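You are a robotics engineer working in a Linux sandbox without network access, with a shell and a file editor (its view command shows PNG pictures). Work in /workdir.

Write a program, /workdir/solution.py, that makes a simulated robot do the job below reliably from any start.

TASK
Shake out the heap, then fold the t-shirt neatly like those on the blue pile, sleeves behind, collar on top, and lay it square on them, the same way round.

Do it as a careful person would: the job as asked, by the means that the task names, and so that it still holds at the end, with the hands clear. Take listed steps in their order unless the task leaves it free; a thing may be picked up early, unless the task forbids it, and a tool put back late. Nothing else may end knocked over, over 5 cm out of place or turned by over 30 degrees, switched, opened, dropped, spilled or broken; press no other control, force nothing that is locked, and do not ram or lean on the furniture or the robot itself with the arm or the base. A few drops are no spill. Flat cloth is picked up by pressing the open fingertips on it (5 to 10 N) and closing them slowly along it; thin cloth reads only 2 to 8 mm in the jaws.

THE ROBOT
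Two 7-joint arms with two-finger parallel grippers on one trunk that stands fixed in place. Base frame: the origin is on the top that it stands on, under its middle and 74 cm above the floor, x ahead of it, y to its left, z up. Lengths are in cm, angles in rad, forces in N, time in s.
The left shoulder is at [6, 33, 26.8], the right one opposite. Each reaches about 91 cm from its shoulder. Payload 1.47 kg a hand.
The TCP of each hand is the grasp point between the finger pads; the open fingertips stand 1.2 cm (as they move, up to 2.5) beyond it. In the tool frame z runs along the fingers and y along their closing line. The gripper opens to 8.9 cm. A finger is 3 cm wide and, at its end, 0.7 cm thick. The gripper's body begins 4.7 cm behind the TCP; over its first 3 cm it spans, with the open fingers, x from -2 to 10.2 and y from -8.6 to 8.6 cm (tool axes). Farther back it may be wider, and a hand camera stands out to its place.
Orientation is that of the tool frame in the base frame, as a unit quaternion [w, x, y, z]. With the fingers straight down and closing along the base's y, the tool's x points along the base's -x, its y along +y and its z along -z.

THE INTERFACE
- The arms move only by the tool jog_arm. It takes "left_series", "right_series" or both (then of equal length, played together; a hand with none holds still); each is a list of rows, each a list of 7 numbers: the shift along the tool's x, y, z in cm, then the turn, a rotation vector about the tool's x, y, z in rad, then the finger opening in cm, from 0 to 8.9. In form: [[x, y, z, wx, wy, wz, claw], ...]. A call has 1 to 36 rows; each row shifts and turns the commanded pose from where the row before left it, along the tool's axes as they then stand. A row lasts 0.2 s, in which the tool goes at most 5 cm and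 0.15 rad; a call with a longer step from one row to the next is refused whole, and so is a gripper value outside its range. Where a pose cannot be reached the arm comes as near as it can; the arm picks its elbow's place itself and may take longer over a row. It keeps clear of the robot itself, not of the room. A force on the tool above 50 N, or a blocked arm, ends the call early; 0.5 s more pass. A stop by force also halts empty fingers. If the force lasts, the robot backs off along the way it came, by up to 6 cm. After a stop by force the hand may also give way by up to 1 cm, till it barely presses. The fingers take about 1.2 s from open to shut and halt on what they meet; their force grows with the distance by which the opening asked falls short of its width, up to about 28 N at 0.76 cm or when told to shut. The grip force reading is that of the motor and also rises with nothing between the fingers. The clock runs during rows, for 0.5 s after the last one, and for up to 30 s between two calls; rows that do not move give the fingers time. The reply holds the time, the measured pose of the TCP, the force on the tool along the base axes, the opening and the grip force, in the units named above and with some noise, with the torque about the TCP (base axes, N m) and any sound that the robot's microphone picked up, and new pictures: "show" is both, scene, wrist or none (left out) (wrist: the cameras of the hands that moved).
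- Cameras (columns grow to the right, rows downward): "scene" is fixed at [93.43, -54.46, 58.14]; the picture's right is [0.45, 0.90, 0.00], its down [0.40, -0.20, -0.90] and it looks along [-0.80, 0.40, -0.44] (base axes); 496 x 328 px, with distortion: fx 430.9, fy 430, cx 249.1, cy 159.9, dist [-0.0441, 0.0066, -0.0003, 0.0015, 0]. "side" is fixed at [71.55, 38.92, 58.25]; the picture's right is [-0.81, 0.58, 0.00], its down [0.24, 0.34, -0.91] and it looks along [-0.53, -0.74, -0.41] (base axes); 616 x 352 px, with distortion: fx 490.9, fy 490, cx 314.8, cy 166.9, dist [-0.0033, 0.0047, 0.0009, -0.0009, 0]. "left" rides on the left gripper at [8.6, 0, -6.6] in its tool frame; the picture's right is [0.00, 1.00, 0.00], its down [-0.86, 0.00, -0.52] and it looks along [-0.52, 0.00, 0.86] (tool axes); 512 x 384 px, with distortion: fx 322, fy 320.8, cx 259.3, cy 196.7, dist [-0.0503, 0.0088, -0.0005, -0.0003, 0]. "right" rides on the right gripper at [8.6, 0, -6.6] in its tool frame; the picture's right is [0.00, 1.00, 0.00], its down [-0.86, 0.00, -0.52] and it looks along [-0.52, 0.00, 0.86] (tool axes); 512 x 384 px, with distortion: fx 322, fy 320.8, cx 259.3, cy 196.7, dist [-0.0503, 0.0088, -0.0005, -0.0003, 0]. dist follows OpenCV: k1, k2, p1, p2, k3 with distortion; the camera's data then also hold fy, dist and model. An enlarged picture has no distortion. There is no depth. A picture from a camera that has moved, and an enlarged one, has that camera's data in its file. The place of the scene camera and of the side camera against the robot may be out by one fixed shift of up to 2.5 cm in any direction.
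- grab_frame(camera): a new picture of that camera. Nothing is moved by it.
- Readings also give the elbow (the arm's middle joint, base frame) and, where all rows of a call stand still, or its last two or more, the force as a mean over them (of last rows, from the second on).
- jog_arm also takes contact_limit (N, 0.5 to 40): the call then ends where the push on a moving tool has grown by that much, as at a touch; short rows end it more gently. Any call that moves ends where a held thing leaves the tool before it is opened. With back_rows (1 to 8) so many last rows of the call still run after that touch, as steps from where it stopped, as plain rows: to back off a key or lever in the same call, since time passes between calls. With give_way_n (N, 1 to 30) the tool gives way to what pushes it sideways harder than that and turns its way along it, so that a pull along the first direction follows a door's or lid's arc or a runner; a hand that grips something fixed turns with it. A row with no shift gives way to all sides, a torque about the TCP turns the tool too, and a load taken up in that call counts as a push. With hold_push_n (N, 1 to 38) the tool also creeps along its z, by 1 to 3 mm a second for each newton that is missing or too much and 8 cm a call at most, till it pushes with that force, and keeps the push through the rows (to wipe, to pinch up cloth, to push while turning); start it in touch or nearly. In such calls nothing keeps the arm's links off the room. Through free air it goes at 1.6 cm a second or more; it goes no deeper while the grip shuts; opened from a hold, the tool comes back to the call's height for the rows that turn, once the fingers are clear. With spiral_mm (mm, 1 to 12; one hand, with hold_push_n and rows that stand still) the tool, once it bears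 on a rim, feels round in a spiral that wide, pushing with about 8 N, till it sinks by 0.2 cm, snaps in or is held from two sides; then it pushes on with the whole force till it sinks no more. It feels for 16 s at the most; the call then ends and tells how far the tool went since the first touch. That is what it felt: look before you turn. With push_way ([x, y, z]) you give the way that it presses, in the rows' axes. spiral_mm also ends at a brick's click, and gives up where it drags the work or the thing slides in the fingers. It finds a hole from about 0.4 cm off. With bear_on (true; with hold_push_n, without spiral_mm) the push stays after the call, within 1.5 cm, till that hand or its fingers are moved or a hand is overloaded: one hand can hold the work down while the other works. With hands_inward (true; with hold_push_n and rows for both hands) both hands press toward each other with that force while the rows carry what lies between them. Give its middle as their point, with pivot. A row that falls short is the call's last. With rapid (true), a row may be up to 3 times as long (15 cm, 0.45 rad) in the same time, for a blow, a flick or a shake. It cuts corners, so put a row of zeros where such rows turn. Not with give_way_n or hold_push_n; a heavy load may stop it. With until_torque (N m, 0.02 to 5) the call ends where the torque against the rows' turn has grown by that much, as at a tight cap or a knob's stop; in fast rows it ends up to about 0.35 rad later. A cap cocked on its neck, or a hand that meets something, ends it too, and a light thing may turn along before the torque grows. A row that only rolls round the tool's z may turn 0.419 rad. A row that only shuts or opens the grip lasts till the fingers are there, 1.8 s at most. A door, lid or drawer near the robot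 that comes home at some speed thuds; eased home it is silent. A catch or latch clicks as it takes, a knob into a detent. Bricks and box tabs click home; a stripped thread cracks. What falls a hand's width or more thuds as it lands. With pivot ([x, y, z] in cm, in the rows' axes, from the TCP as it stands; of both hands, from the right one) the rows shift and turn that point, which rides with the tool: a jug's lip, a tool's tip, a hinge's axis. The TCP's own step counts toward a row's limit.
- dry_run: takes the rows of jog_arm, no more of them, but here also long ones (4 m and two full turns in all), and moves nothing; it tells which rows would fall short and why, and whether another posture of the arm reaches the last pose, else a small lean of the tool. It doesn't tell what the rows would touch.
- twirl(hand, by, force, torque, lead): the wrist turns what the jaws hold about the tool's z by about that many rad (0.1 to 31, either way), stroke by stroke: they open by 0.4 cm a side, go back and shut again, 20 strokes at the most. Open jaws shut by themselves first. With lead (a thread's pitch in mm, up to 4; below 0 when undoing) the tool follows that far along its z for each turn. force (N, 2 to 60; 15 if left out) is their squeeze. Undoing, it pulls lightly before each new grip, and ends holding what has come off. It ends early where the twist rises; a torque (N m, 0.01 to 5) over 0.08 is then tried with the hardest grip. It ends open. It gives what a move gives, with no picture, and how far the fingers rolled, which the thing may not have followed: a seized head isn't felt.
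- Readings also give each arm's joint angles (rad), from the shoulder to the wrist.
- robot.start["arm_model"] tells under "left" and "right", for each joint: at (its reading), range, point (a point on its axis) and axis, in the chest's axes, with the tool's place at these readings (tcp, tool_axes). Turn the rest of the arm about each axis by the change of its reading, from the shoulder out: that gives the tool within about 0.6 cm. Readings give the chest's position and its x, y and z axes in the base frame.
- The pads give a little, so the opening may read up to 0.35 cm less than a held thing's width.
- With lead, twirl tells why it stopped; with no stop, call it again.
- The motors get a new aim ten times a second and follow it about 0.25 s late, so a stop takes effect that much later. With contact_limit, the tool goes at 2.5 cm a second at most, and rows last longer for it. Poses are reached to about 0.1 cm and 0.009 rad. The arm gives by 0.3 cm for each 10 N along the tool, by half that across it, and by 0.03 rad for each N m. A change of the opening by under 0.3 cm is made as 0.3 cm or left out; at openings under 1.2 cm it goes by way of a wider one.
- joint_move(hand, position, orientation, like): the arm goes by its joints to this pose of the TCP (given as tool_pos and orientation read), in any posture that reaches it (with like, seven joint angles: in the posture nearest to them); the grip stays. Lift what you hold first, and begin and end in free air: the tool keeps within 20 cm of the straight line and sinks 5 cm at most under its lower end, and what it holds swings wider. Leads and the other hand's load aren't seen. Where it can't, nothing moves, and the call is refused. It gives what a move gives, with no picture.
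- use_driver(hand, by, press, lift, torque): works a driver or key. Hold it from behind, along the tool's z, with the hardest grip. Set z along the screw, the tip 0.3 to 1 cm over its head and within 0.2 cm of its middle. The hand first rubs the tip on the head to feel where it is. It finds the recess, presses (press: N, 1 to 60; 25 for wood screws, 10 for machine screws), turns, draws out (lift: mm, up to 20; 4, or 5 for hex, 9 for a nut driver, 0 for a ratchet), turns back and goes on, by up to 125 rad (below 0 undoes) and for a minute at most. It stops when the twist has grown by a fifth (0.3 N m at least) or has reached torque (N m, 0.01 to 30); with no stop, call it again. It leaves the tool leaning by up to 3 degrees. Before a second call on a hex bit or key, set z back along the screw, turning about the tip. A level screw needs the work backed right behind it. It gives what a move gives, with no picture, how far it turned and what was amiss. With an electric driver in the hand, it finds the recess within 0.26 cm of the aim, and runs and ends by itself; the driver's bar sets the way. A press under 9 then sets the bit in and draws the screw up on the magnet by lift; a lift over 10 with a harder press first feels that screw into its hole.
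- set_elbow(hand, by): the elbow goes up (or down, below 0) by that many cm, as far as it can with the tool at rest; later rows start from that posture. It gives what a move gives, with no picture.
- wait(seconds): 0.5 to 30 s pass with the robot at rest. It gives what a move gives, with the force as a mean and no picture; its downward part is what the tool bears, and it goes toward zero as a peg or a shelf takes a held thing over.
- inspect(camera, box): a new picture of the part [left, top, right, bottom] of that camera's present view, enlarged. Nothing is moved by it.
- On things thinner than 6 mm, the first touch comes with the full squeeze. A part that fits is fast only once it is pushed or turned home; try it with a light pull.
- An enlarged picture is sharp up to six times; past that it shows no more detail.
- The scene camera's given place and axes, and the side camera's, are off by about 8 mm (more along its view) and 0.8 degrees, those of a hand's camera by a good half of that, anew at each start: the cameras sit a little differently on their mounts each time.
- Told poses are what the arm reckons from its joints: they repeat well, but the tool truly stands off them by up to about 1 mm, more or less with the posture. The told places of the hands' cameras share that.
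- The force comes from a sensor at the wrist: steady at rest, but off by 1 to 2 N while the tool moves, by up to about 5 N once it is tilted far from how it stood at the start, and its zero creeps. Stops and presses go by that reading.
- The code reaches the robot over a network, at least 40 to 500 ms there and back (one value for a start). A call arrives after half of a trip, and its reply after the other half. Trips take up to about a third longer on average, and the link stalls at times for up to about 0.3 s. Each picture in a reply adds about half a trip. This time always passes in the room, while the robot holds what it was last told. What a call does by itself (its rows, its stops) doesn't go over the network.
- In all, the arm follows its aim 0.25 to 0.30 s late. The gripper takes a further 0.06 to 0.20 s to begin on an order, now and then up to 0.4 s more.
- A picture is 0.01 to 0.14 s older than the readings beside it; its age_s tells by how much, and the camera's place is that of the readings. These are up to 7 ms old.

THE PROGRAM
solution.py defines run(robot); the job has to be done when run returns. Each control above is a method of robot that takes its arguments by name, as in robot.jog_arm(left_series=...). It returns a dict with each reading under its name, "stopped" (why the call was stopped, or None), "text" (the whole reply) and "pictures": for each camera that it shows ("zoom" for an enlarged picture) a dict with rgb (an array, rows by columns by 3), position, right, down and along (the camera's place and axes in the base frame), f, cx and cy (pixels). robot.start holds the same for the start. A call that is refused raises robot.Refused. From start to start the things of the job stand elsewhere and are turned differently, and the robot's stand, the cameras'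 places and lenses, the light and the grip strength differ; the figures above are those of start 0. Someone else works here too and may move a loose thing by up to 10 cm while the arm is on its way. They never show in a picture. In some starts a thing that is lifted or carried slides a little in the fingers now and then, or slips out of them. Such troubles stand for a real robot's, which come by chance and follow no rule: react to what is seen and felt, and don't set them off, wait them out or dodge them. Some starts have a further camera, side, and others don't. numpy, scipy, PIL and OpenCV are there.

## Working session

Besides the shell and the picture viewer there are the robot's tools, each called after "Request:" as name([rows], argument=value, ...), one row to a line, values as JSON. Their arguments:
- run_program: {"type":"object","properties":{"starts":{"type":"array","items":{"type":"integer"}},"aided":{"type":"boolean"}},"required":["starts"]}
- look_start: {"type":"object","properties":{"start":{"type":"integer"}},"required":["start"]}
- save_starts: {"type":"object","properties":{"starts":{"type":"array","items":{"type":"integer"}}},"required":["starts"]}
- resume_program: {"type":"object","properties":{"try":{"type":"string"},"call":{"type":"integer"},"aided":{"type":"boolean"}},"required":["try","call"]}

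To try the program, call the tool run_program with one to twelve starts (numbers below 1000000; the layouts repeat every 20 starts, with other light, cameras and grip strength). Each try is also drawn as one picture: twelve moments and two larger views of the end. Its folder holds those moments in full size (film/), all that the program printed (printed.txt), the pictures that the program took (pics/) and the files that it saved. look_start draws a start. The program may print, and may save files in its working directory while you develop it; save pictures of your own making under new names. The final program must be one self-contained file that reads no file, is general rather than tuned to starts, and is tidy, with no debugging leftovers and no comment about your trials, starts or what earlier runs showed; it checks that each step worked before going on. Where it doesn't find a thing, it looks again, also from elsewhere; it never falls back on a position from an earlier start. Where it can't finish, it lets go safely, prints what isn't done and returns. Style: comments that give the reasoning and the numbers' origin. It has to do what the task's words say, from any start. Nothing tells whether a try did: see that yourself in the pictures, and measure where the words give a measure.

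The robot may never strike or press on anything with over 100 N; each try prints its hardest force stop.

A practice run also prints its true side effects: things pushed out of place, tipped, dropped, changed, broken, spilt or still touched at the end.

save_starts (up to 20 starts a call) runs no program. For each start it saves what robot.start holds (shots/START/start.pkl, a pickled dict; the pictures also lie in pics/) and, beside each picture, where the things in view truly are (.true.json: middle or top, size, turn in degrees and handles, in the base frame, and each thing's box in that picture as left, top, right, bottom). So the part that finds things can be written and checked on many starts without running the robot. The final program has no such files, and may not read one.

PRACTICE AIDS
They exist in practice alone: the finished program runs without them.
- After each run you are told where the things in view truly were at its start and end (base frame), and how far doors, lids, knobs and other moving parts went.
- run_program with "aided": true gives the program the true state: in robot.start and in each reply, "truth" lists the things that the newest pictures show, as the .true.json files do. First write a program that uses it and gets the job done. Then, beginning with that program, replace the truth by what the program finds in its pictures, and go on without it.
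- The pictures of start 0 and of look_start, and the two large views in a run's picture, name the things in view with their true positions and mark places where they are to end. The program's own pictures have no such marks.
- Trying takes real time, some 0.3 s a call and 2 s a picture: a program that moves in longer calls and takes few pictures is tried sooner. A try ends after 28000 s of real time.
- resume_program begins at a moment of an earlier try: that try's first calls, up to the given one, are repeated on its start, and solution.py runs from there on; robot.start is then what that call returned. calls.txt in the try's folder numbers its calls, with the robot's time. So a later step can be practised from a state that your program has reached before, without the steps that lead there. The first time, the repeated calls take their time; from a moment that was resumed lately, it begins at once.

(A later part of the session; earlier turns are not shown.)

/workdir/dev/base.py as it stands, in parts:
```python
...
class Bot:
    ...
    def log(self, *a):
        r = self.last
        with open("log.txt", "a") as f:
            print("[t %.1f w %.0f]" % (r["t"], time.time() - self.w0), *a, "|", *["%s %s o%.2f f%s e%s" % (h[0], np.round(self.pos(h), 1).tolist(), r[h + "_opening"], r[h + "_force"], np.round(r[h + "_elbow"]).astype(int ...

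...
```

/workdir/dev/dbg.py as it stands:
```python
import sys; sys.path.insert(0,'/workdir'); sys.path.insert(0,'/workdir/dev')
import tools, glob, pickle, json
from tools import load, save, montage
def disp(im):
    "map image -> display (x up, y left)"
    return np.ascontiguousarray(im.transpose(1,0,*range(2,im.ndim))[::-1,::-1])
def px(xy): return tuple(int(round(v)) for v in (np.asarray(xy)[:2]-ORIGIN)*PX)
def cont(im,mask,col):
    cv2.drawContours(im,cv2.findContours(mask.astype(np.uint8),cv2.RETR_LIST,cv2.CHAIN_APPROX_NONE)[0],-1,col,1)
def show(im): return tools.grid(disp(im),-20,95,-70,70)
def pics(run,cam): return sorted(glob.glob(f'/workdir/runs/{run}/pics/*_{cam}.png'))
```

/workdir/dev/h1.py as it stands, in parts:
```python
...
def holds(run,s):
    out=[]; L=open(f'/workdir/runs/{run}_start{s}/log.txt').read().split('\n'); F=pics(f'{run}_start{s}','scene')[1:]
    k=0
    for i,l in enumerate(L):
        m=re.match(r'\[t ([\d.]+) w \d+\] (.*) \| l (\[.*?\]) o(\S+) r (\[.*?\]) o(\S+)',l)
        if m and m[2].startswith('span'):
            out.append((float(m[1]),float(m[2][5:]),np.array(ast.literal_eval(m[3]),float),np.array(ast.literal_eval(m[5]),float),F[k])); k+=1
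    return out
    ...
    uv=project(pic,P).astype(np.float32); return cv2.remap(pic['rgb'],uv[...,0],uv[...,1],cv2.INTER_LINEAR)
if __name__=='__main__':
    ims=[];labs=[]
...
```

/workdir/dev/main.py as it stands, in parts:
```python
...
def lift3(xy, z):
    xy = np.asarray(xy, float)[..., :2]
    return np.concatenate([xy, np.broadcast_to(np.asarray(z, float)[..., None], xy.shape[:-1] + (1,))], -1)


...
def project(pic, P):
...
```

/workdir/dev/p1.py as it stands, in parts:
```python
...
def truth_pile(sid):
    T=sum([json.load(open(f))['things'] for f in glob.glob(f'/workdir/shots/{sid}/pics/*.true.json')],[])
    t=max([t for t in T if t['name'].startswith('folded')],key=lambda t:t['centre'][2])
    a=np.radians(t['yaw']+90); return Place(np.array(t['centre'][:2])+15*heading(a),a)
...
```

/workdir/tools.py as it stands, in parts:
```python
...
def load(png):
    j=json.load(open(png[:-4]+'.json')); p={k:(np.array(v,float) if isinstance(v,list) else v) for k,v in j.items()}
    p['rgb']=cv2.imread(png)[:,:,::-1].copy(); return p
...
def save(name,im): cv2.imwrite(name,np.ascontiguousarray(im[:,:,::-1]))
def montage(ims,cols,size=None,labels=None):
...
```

View /workdir/v/o.jpg

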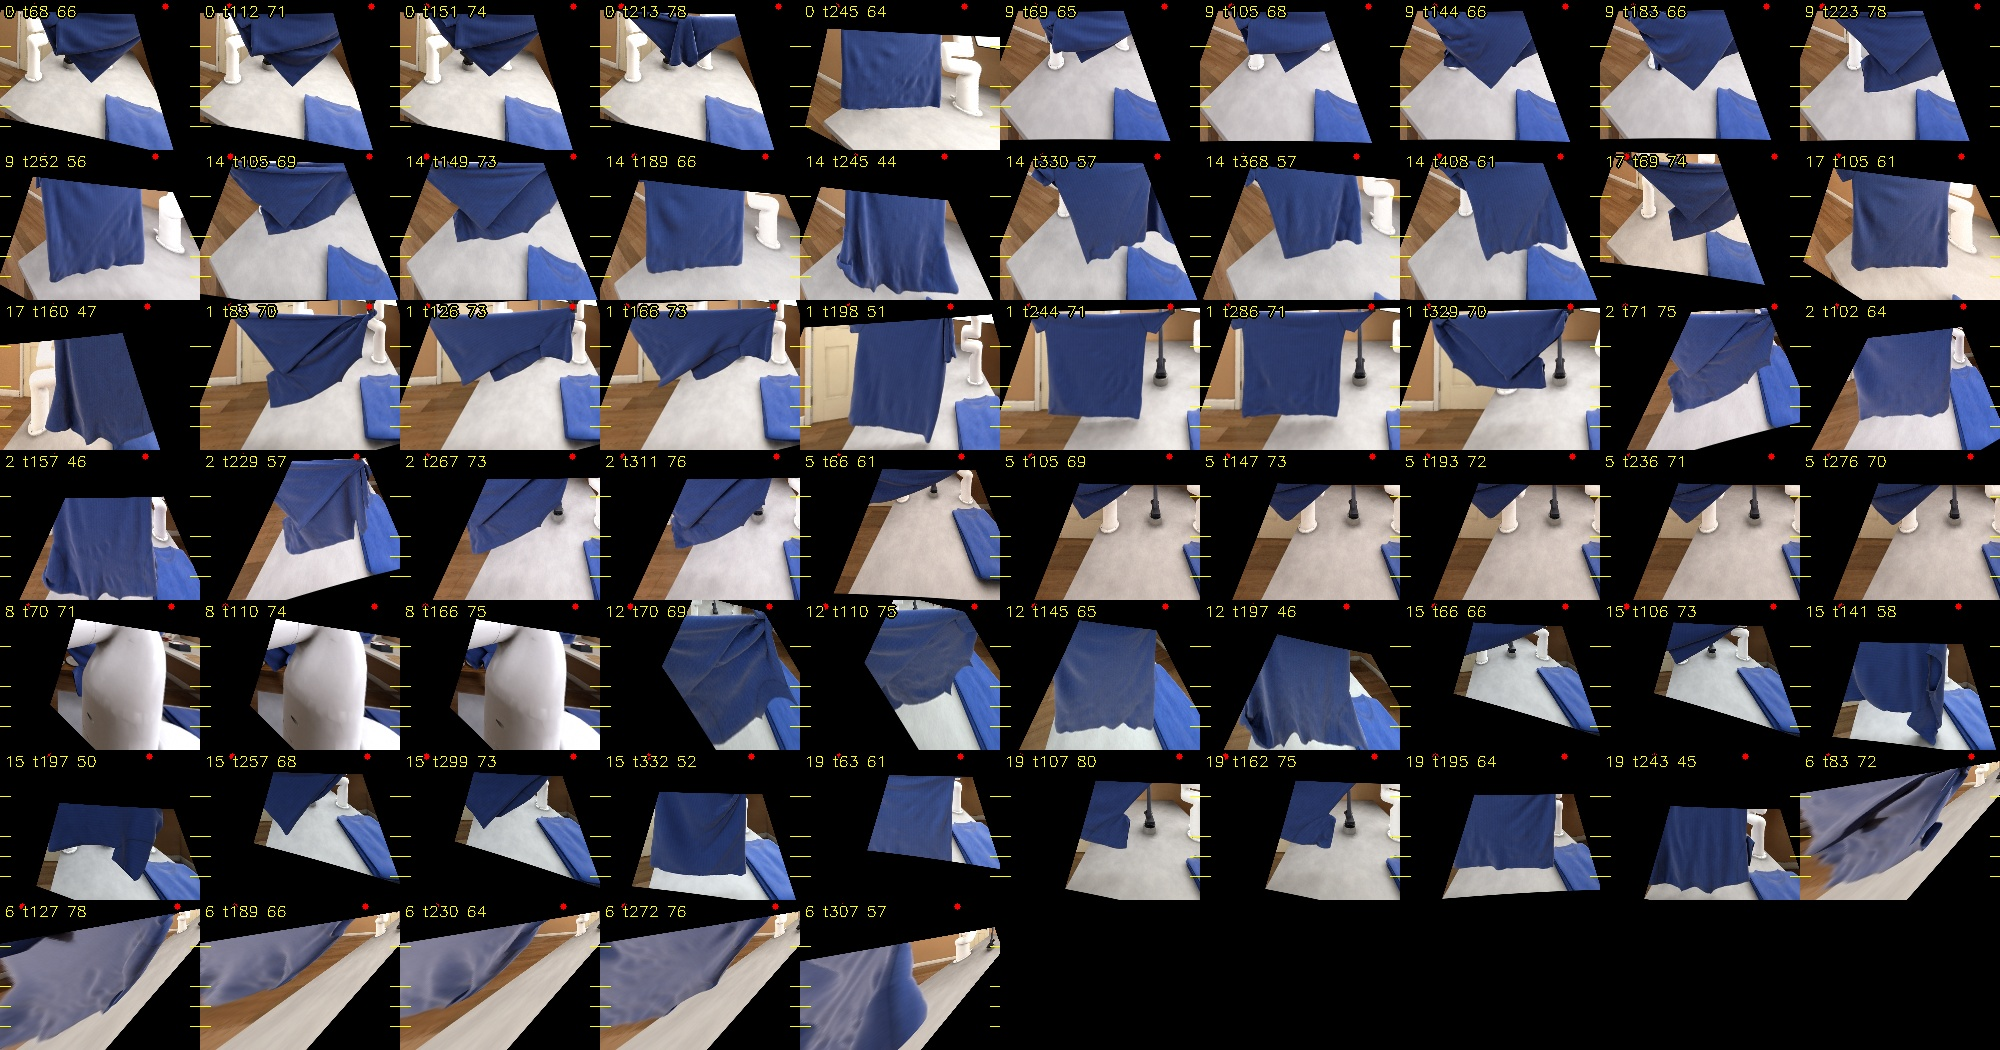

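```bash
cd /workdir/dev; T=1 W=200 ../lg 014 5 9 | grep ' T ' | sed -n '5,10p;15,19p' | cut -c1-150; python3 - <<'E'
exec(open('/workdir/dev/main.py').read()); exec(open('/workdir/dev/dbg.py').read())
ims=[];labs=[]
for s in (5,9,0):
    F=sorted(pics(f'014_start{s}','left')+pics(f'014_start{s}','right'))[6:12]
    for f in F: ims.append(load(f)['rgb']); labs.append(f'{s} '+f.split('/')[-1][:-4])
save('/workdir/v/o.jpg',montage(ims,6,(330,248),labs))
E
```

```text
48 T r [[39.1,-2.6,0.4],[41.5,9.3,5.0],[40.3,18.3,48.9],[39.7,-2.1,1.9]] [33.6,24.7,22.0] 0.13 51.7
84 T l [[34.3,-39.2,50.2],[30.4,-35.1,10.6],[31.1,-13.9,0.1],[34.8,-39.0,50.5]] [35.7,-36.4,17.2] 0.14 51.9
124 T r [[41.8,-12.4,0.3],[34.0,11.5,1.1],[38.9,20.6,49.3],[37.1,-11.3,0.9]] [34.0,21.1,13.2] 0.16 51.2
167 T l [[35.7,-38.1,50.3],[34.3,-37.1,7.2],[28.0,-13.2,0.1],[35.2,-36.0,48.0]] [34.6,-36.4,10.2] 0.13 51.1
213 T r [[36.8,-13.5,0.8],[34.1,12.3,1.6],[39.8,19.9,50.0],[36.7,-12.0,2.2]] [34.2,18.8,12.1] 0.14 51.6
256 T l [[34.8,-38.8,49.3],[30.3,-36.0,5.1],[28.0,-17.2,0.2],[35.6,-38.0,49.5]] [36.6,-39.2,12.7] 0.12 51.4
49 T r [[23.4,-11.3,0.2],[22.5,-1.4,2.9],[24.9,9.0,48.6],[26.3,-11.3,0.3]] [20.2,14.8,22.3] 0.11 52.2
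85 T l [[33.2,-47.5,48.1],[33.5,-54.2,12.2],[42.4,-21.1,0.7],[33.6,-47.4,50.3]] [35.5,-45.2,14.7] 0.12 51.3
125 T r [[31.9,-13.5,0.2],[21.5,1.3,0.1],[23.1,11.7,51.3],[25.4,-12.6,0.1]] [22.1,12.3,18.3] 0.13 52.5
163 T l [[29.3,-49.2,47.9],[38.6,-54.5,7.0],[29.5,-22.3,1.0],[28.9,-49.6,18.0]] [36.7,-43.7,1.2] 0.12 51.1
201 T r [[32.8,-22.9,1.3],[34.1,5.2,0.2],[23.5,12.1,51.9],[30.1,-8.8,0.1]] [24.0,13.3,17.3] 0.16 51.9
```

View /workdir/v/o.jpg

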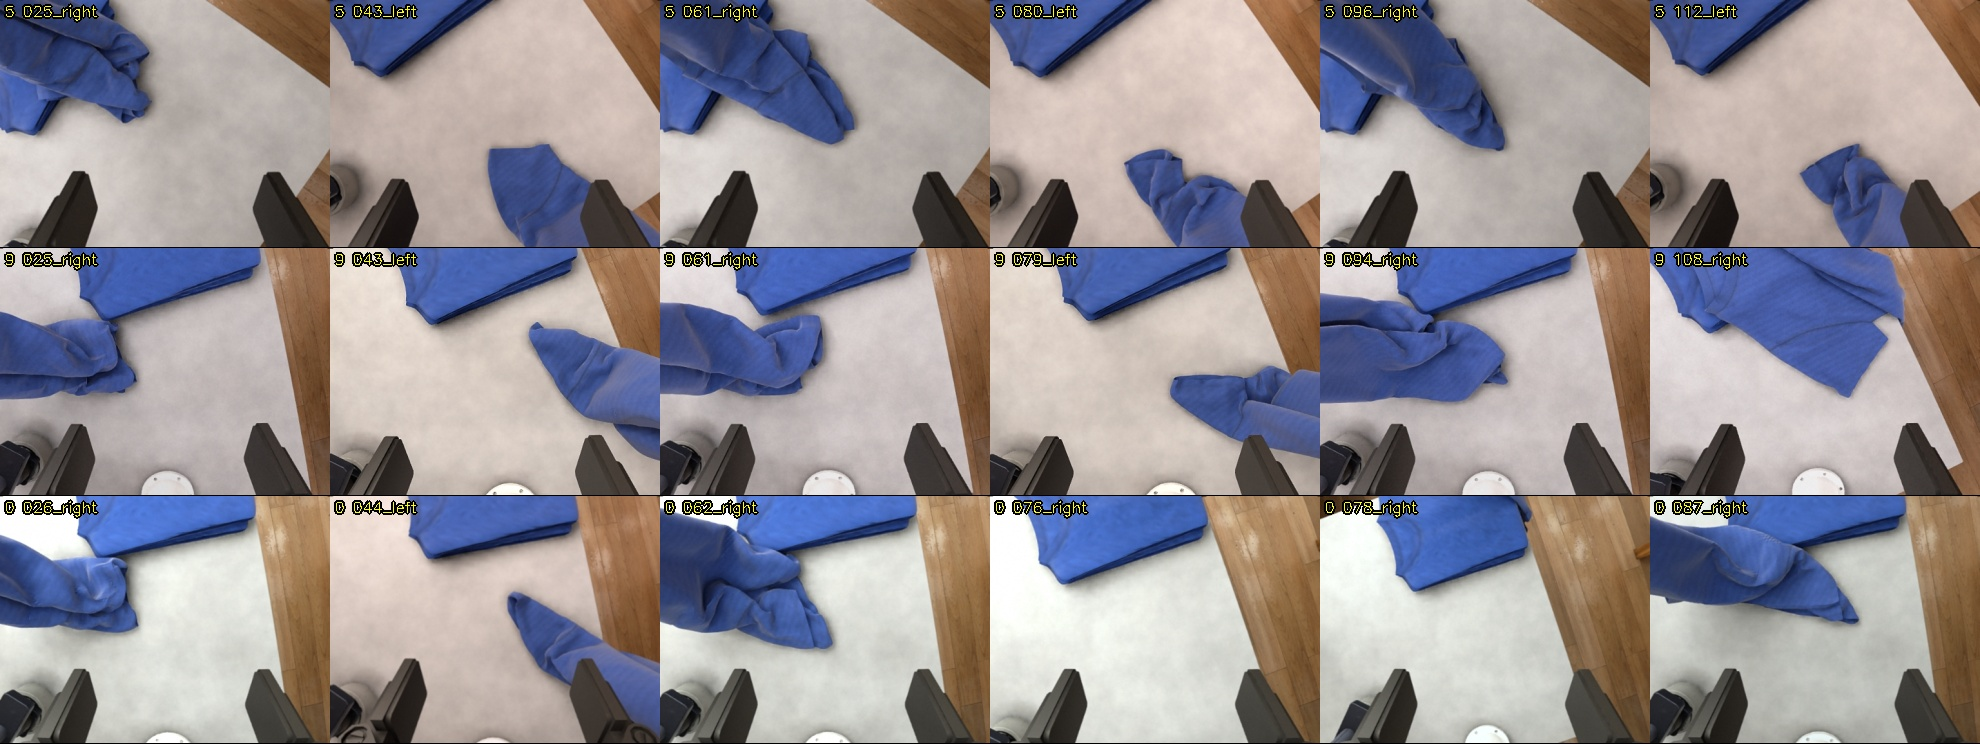

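```bash
cd /workdir; ls runs | tr '\n' ' ' | cut -c1-900; echo; grep -h -o 'f\[[^]]*\]' runs/010_start2/log.txt | head -0; cut -c1-210 runs/010_start2/log.txt | head -24; grep -l -i weigh runs/*/log.txt | head
```

```text
002_start1 003_start1 003_start2 003_start3 003_start5 003_start6 003_start7 004_start0 004_start1 004_start12 004_start14 004_start15 004_start17 004_start19 004_start2 004_start4 004_start5 004_start8 004_start9 005_start0 005_start1 005_start12 005_start2 005_start5 005_start9 006_start9 007_start0 007_start1 007_start5 007_start9 008_start12 008_start8 008_start9 009_start12 009_start8 009_start9 010_start0 010_start1 010_start12 010_start14 010_start15 010_start17 010_start19 010_start2 010_start5 010_start6 010_start8 010_start9 011_start5 012_start12 013_start5 014_start0 014_start1 014_start12 014_start14 014_start15 014_start17 014_start19 014_start2 014_start5 014_start6 014_start8 014_start9 

[t 9.1 w 10] look left {'own_corners': [[57.1, -8.4, 0.5], [46.7, -11.5, 0.2], [55.4, 3.5, 1.2], [54.7, -15.4, 0.1]], 'neck': [36.5, -6.6, 0.4], 'lies_open': 0.12, 'top_z': 14.5} | l [42.6, 8.4, 51.9] o8.87 f[0
[t 9.1 w 11] look right {'own_corners': [[57.1, -8.4, 0.5], [46.7, -11.5, 0.2], [55.4, 3.5, 1.2], [54.7, -15.4, 0.1]], 'neck': [36.5, -6.6, 0.4], 'lies_open': 0.12, 'top_z': 14.5} | l [42.6, 8.4, 51.9] o8.87 f[
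[t 12.4 w 16] look left {'own_corners': [[57.1, -8.4, 0.5], [46.7, -11.5, 0.2], [55.4, 3.5, 1.2], [54.7, -15.4, 0.1]], 'neck': [36.5, -6.6, 0.4], 'lies_open': 0.12, 'top_z': 14.5} | l [50.9, 5.0, 22.0] o8.87 f[
[t 25.6 w 191] pinched | l [37.7, -6.2, 3.6] o0.29 f[-0.1, -0.4, 6.3] e[13, 17, 51] r [36.2, -53.1, 41.9] o8.87 f[0.3, 0.4, 0.3] e[-13, -42, 48] 
[t 30.4 w 277] STOP | l [40.1, -11.8, 68.0] o0.00 f[0.2, 2.0, 0.6] e[9, 32, 56] r [36.2, -53.1, 41.9] o8.87 f[0.2, 0.2, 0.2] e[-13, -42, 48] stopped in row 21 (left hand): the held thing left the tool; the comm
[t 30.4 w 277] TROUBLE the cloth slipped out of the fingers | l [40.1, -11.8, 68.0] o0.00 f[0.2, 2.0, 0.6] e[9, 32, 56] r [36.2, -53.1, 41.9] o8.87 f[0.2, 0.2, 0.2] e[-13, -42, 48] stopped in row 21 (left hand)
```

Request:
save_starts(starts=[26,28,46,48,66,68,1006,1008])

```text
shots/26: start.pkl, pics/000_scene.true.json, pics/000_right.true.json, pics/000_left.true.json, pics/000_side.true.json
shots/28: start.pkl, pics/000_scene.true.json, pics/000_right.true.json, pics/000_left.true.json, pics/000_side.true.json
shots/46: start.pkl, pics/000_scene.true.json, pics/000_right.true.json, pics/000_left.true.json, pics/000_side.true.json
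shots/48: start.pkl, pics/000_scene.true.json, pics/000_right.true.json, pics/000_left.true.json, pics/000_side.true.json
shots/66: start.pkl, pics/000_scene.true.json, pics/000_right.true.json, pics/000_left.true.json, pics/000_side.true.json
shots/68: start.pkl, pics/000_scene.true.json, pics/000_right.true.json, pics/000_left.true.json, pics/000_side.true.json
shots/1006: start.pkl, pics/000_scene.true.json, pics/000_right.true.json, pics/000_left.true.json, pics/000_side.true.json
shots/1008: start.pkl, pics/000_scene.true.json, pics/000_right.true.json, pics/000_left.true.json, pics/000_side.true.json
```

```bash
cd /workdir/dev; python3 - <<'E'
exec(open('main.py').read()); import pickle,json,glob
for s in (6,26,46,66,1006,8,28,48,68,1008):
    d=pickle.load(open(f'/workdir/shots/{s}/start.pkl','rb'))
    T=sum([json.load(open(f))['things'] for f in glob.glob(f'/workdir/shots/{s}/pics/*.true.json')],[])
    t=[t for t in T if t['name']=='blue t-shirt'][0]
    print(s,[(c,np.round(d['pictures'][c]['position']).astype(int).tolist()) for c in ('scene','side') if c in d['pictures']],t['own_corners'][2])
E
cd ..; sed -E 's/\{[^}]*\}//; s/ e\[[^]]*\]//g; s/, /,/g' runs/010_start12/log.txt | cut -c1-150 | head -40
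```

```text
6 [('scene', [64, 38, 56]), ('side', [100, -57, 75])] [46.1, 2.9, 1.2]
26 [('scene', [74, -19, 66]), ('side', [6, -39, 71])] [46.1, 2.9, 1.2]
46 [('scene', [-1, -32, 72]), ('side', [78, -8, 67])] [46.1, 2.9, 1.2]
66 [('scene', [77, -29, 62]), ('side', [-8, -42, 62])] [46.1, 2.9, 1.2]
1006 [('scene', [83, -16, 54]), ('side', [81, 28, 101])] [46.1, 2.9, 1.2]
8 [('scene', [-11, -40, 60]), ('side', [65, 25, 59])] [46.8, -1.1, 1.2]
28 [('scene', [76, -19, 63]), ('side', [25, 46, 63])] [46.8, -1.1, 1.2]
48 [('scene', [72, -14, 67]), ('side', [-6, -30, 74])] [46.8, -1.1, 1.2]
68 [('scene', [62, 36, 55]), ('side', [76, -22, 57])] [46.8, -1.1, 1.2]
1008 [('scene', [-7, -28, 74]), ('side', [75, -15, 63])] [46.8, -1.1, 1.2]
[t 9.3 w 10] look left  | l [42.6,8.3,52.0] o8.88 f[-0.2,0.2,0.3] r [40.1,-30.0,55.9] o8.88 f[-0.7,1.1,-1.1] 
[t 9.3 w 11] look right  | l [42.6,8.3,52.0] o8.88 f[-0.2,0.2,0.3] r [40.1,-30.0,55.9] o8.88 f[-0.7,1.1,-1.1] 
[t 12.9 w 15] look left  | l [51.4,0.9,21.9] o8.88 f[-0.1,0.1,0.2] r [36.2,-53.1,41.8] o8.88 f[-0.6,1.0,-0.6] 
[t 26.3 w 208] pinched | l [37.6,-7.8,3.5] o0.32 f[-0.4,-0.3,5.9] r [36.2,-53.1,41.8] o8.88 f[-0.5,1.1,-0.5] 
[t 32.6 w 286] lifted | l [38.4,-10.1,89.7] o0.24 f[-0.4,0.1,-1.0] r [36.2,-53.1,41.8] o8.88 f[-0.4,1.1,-0.5] 
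[t 35.3 w 309] shaken | l [38.4,-10.1,89.7] o0.24 f[-0.2,0.0,-1.0] r [36.2,-53.1,41.8] o8.88 f[-0.6,1.2,-0.6] 
[t 41.2 w 352] tip laid | l [36.2,14.9,52.1] o0.24 f[-0.1,-0.3,-1.0] r [29.5,-16.3,27.8] o8.88 f[-0.5,0.9,-0.5] 
[t 41.2 w 355] look right  | l [36.2,14.9,52.1] o0.24 f[-0.1,-0.3,-1.0] r [29.5,-16.3,27.8] o8.88 f[-0.5,0.9,-0.5] 
[t 41.2 w 355] tip [43.75 -6.75] [ 0.46921231 -0.88308539] | l [36.2,14.9,52.1] o0.24 f[-0.1,-0.3,-1.0] r [29.5,-16.3,27.8] o8.88 f[-0.5,0.9,-0.5] 
[t 50.3 w 420] pinched | l [36.2,14.9,52.1] o0.24 f[-0.1,-0.3,-0.9] r [43.1,-5.3,2.9] o0.36 f[0.0,0.4,5.2] 
[t 55.3 w 476] diag | l [34.0,12.0,56.0] o0.24 f[0.1,-1.4,-0.5] r [34.4,-56.0,55.9] o0.36 f[0.0,1.4,-0.7] 
[t 57.7 w 499] STOP | l [34.0,14.9,56.1] o0.24 f[-0.1,-3.6,-0.7] r [34.5,-59.0,55.8] o0.36 f[0.0,3.8,-1.0] stopped in row 9 (left hand): the force on 
[t 57.7 w 499] stretched 73.9 | l [34.0,14.9,56.1] o0.24 f[-0.1,-3.6,-0.7] r [34.5,-59.0,55.8] o0.36 f[0.0,3.8,-1.0] stopped in row 9 (left hand): the
[t 60.0 w 527] shaken | l [33.9,15.0,56.2] o0.24 f[0.2,-3.7,-0.7] r [34.4,-59.0,55.8] o0.36 f[-0.3,3.9,-0.6] 
[t 60.0 w 530] top edge [ 27. -15.] 180.0 0.04 | l [33.9,15.0,56.2] o0.24 f[0.2,-3.7,-0.7] r [34.4,-59.0,55.8] o0.36 f[-0.3,3.9,-0.6] 
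[t 65.7 w 583] top laid | l [36.6,19.6,7.2] o0.28 f[-0.8,-3.1,4.0] r [48.2,-41.4,45.9] o0.32 f[-0.4,2.7,-2.2] 
[t 71.3 w 630] released | l [36.4,20.0,16.8] o3.96 f[0.1,-0.3,0.3] r [50.9,-23.0,20.0] o3.92 f[-0.2,0.3,-0.2] 
[t 74.8 w 636] look left  | l [27.1,-15.0,36.0] o8.88 f[-0.2,-0.3,-0.3] r [36.3,-53.2,42.0] o8.84 f[-0.5,1.3,-0.5] 
[t 74.8 w 637] fit [28.49 -0.52  3.41] 104.4 | l [27.1,-15.0,36.0] o8.88 f[-0.2,-0.3,-0.3] r [36.3,-53.2,42.0] o8.84 f[-0.5,1.3,-0.5] 
[t 74.8 w 637] edge left 66.3 | l [27.1,-15.0,36.0] o8.88 f[-0.2,-0.3,-0.3] r [36.3,-53.2,42.0] o8.84 f[-0.5,1.3,-0.5] 
[t 74.8 w 637] edge right 57.4 | l [27.1,-15.0,36.0] o8.88 f[-0.2,-0.3,-0.3] r [36.3,-53.2,42.0] o8.84 f[-0.5,1.3,-0.5] 
[t 82.3 w 673] pinched | l [21.5,20.4,2.4] o0.00 f[-2.4,2.0,8.4] r [41.7,-19.6,3.0] o0.36 f[0.6,-0.1,6.4] 
[t 86.9 w 712] shoulders | l [38.6,10.7,69.8] o0.00 f[-0.2,-0.2,0.2] r [39.1,-34.4,69.8] o0.32 f[-1.0,1.6,-2.7] 
[t 89.4 w 732] shaken | l [38.6,10.7,69.8] o0.00 f[-0.1,-0.1,0.2] r [39.1,-34.4,69.8] o0.32 f[-1.0,1.4,-2.7] 
[t 89.4 w 734] look scene  | l [38.6,10.7,69.8] o0.00 f[-0.1,-0.1,0.2] r [39.1,-34.4,69.8] o0.32 f[-1.0,1.4,-2.7] 
[t 89.4 w 735] cross fold [28. -9.] 180.0 0.09989148192107677 | l [38.6,10.7,69.8] o0.00 f[-0.1,-0.1,0.2] r [39.1,-34.4,69.8] o0.32 f[-1.0,1.4,-2.7] 
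[t 95.7 w 777] hem down | l [64.4,13.7,30.2] o0.00 f[0.1,-0.1,0.2] r [64.4,-31.6,30.2] o0.32 f[-0.2,0.2,-0.7] 
[t 95.7 w 780] look right  | l [64.4,13.7,30.2] o0.00 f[0.1,-0.1,0.2] r [64.4,-31.6,30.2] o0.32 f[-0.2,0.2,-0.7] 
[t 98.5 w 805] look right  | l [42.7,13.6,15.1] o0.00 f[-0.2,-0.3,-0.2] r [42.7,-31.6,15.1] o0.32 f[0.2,0.1,-0.3] 
[t 100.9 w 826] STOP | l [32.4,13.2,5.9] o0.00 f[-1.5,3.8,9.4] r [31.9,-31.7,4.5] o0.32 f[0.1,0.1,0.0] stopped in row 7 (left hand): the force on the 
[t 100.9 w 826] TROUBLE stopped in row 7 (left hand): the force on the tool passed its limit at 50 N (the readings are from after the stop); the comma
```

```bash
cd /workdir/dev; cat > sn.py <<'E'
exec(open('/workdir/dev/main.py').read()); exec(open('/workdir/dev/dbg.py').read())
import re,ast
def snaps(run,s):
    F=sorted(pics(f'{run}_start{s}','left')+pics(f'{run}_start{s}','right'))[2:]; out=[]
    for l in open(f'/workdir/runs/{run}_start{s}/log.txt'):
        m=re.match(r'\[t ([\d.]+) w \d+\] T (\w) (\[\[.*?\]\]) (\[.*?\]) .*\| l (\[.*?\]) o(\S+) r (\[.*?\]) o(\S+)',l)
        if m: out.append((float(m[1]),m[2],np.array(ast.literal_eval(m[3])+[ast.literal_eval(m[4])])))
    res=[];k=0
    for t,h,C in out:
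        while k<len(F) and not F[k].split('_')[-1].startswith(h): k+=1
        res.append((t,F[k],C)); k+=1
    return res
def marked(f,C):
    p=load(f); im=p['rgb'].copy()
    for n,c in zip(['H0','H1','S0','S1','N'],C):
        uv=project(p,c).astype(int); cv2.circle(im,tuple(map(int,uv)),4,(255,0,0),-1); cv2.putText(im,n,(int(uv[0])+5,int(uv[1])),0,.6,(255,255,0),2)
    return im
if __name__=='__main__':
    cols,w,run=int(sys.argv[1]),int(sys.argv[2]),sys.argv[3]; ims=[];labs=[]
    for a in sys.argv[4:]:
        s,ts=a.split(':'); S=snaps(run,s)
        for t in ts.split(','):
            lo,hi=(map(float,t.split('-')) if '-' in t else (float(t)-1.1,float(t)+1.1))
            for tt,f,C in S:
                if lo<=tt<=hi: ims.append(marked(f,C)); labs.append(f'{s} t{tt:.0f}')
    save('/workdir/v/o.jpg',montage(ims,cols,(w,w*3//4),labs))
E
python3 sn.py 5 390 014 0:165,227,258 2:86,327 8:124,179 6:142,288 9:236 15:119,312 1:181 14:164 17:83 12:123 19:178,209,223 14:205
```

```text
(no output)
```

View /workdir/v/o.jpg

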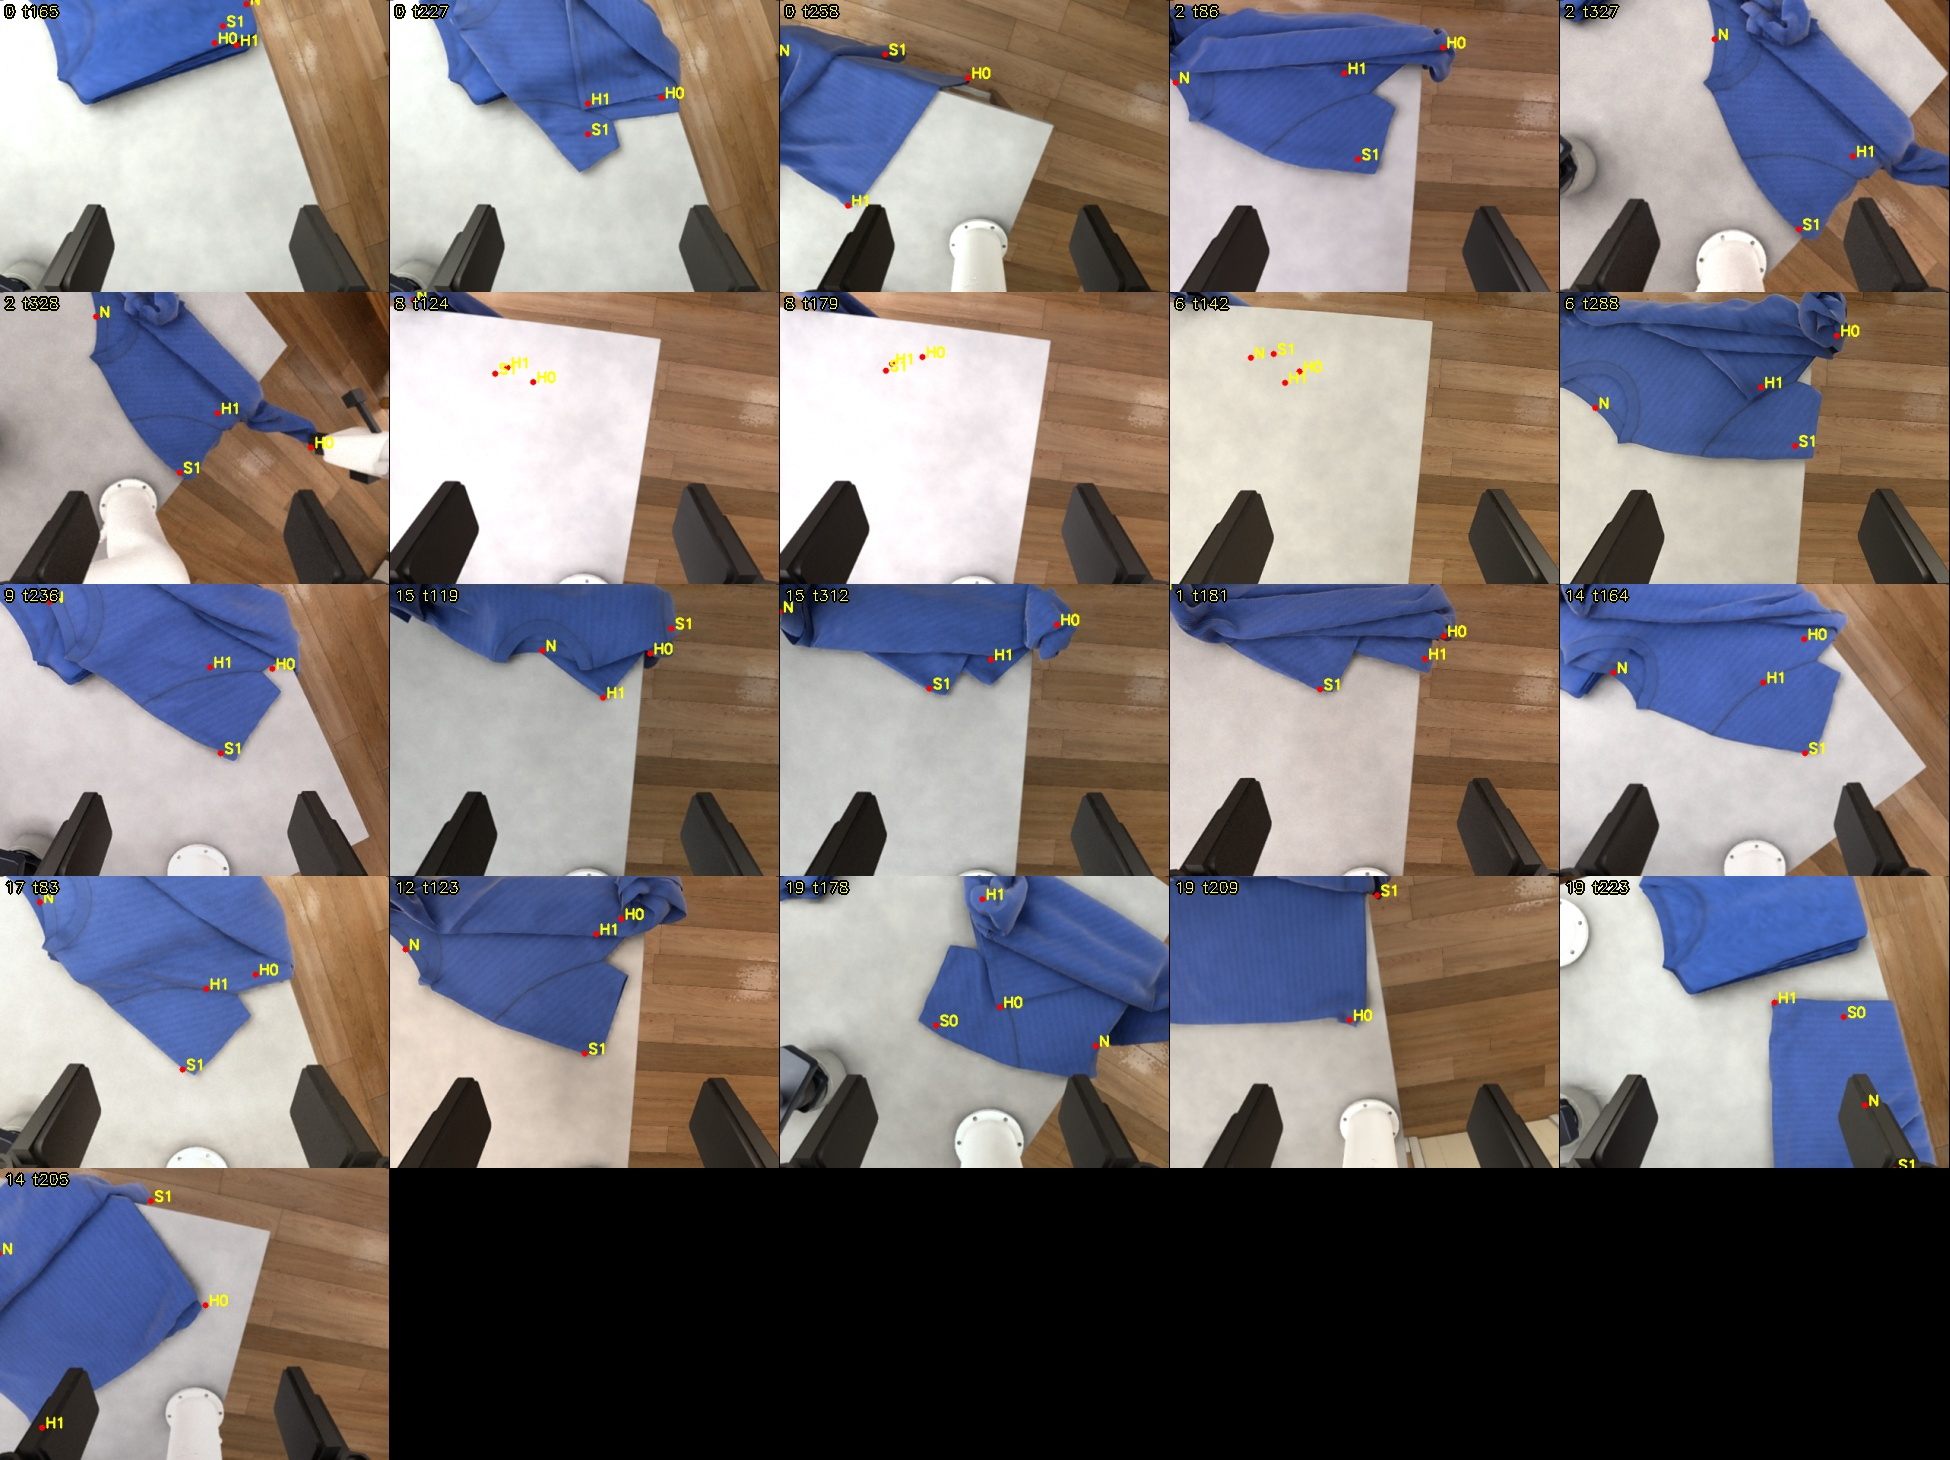

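```bash
cd /workdir/dev; python3 - <<'E'
exec(open('sn.py').read().split("if __name__")[0])
for s in (0,9,14,17,1,2,5,8,12,15,19,6):
    out=[]
    for t,f,C in snaps('014',s):
        i=np.argmax(C[:4,2])
        if C[i,2]>44 and i in(2,3) and C[5-i,2]<8:
            h=C[i]; d=lambda c: np.hypot(*(c-h)[:2])
            out.append(f't{t:.0f} H-S {d(C[i-2])-d(C[5-i]):.0f}/{np.linalg.norm(C[i-2]-C[5-i]):.0f}')
    print(s,out)
E
python3 sn.py 6 320 014 17:49 1:53 2:47 8:49 12:51 19:46 6:56 15:48 14:86 0:188 9:202 15:274
```

```text
0 ['t51 H-S -1/1', 't86 H-S -22/23', 't132 H-S 4/6', 't188 H-S 7/7']
9 ['t49 H-S 0/3', 't86 H-S -21/36', 't125 H-S 2/7', 't202 H-S 14/14']
14 ['t86 H-S 9/17', 't350 H-S 6/8', 't389 H-S -0/11']
17 ['t49 H-S 6/12']
1 ['t53 H-S 4/6', 't219 H-S -5/8', 't266 H-S -0/12', 't306 H-S 5/21']
2 ['t47 H-S 7/8', 't286 H-S 23/24']
5 ['t49 H-S 1/2', 't84 H-S -19/24', 't125 H-S 1/5', 't213 H-S 1/2', 't256 H-S -16/20']
8 ['t49 H-S 6/7']
12 ['t51 H-S 3/5']
15 ['t48 H-S 3/4', 't84 H-S -22/30', 't274 H-S 19/21']
19 ['t46 H-S -3/6', 't81 H-S 8/13', 't141 H-S 22/22']
6 ['t56 H-S 4/12', 't166 H-S 8/10', 't249 H-S 10/11']
```

View /workdir/v/o.jpg

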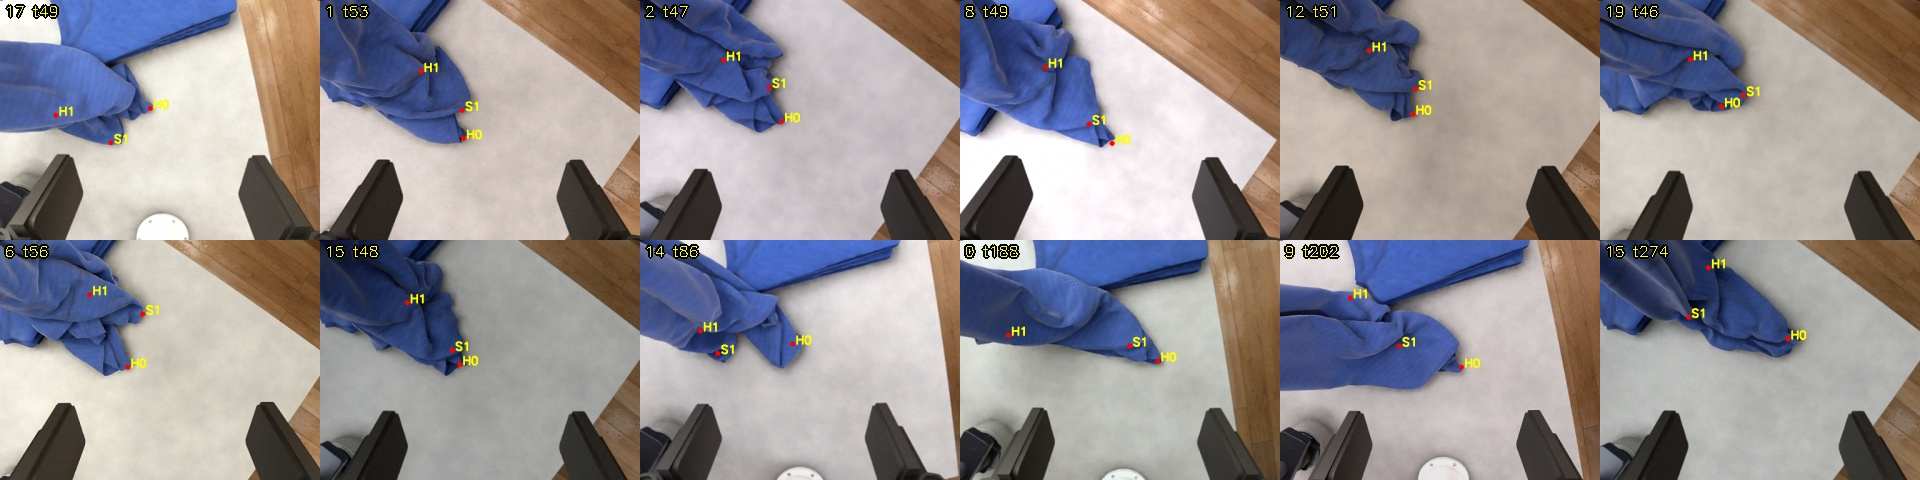

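```bash
cd /workdir/dev; cat > t20.py <<'E'
exec(open('/workdir/dev/p1.py').read().split("if __name__")[0])
def grain(pic,P):
    g=np.log(pic["rgb"].astype(np.float32).sum(-1)+30)
    uv=project(pic,P).astype(np.float32)
    g=cv2.remap(cv2.GaussianBlur(g,(0,0),1.0),uv[...,0],uv[...,1],cv2.INTER_LINEAR)
    return (cv2.GaussianBlur(g,(0,0),1.0)-cv2.GaussianBlur(g,(0,0),5)).ravel()
for s in (0,9,14,17,1,2,5,8,12,15,19,6):
    L=[load(f) for f in pics(f'014_start{s}','left')[1:3]]; q=truth_pile(s)
    u,v=np.meshgrid(np.arange(-12,12,.25),np.arange(34,63,.25)); xy=q(u[...,None],v[...,None])
    zs=np.arange(0,12,.2); c=[np.corrcoef(*[grain(p,lift3(xy,z)) for p in L])[0,1] for z in zs]
    print(s,'base %.0f'%np.linalg.norm(L[0]['position'][:2]-L[1]['position'][:2]),'z %.1f c %.2f'%(zs[np.argmax(c)],max(c)))
E
python3 t20.py
```

```text
0 base 15 z 1.4 c 0.69
9 base 18 z 5.2 c 0.47
14 base 17 z 2.2 c 0.56
17 base 15 z 3.0 c 0.51
1 base 17 z 3.8 c 0.91
2 base 18 z 3.0 c 0.87
5 base 18 z 3.4 c 0.93
8 base 19 z 4.0 c 0.94
12 base 15 z 3.0 c 0.94
15 base 16 z 3.4 c 0.91
19 base 18 z 3.4 c 0.93
6 base 17 z 3.8 c 0.91
```

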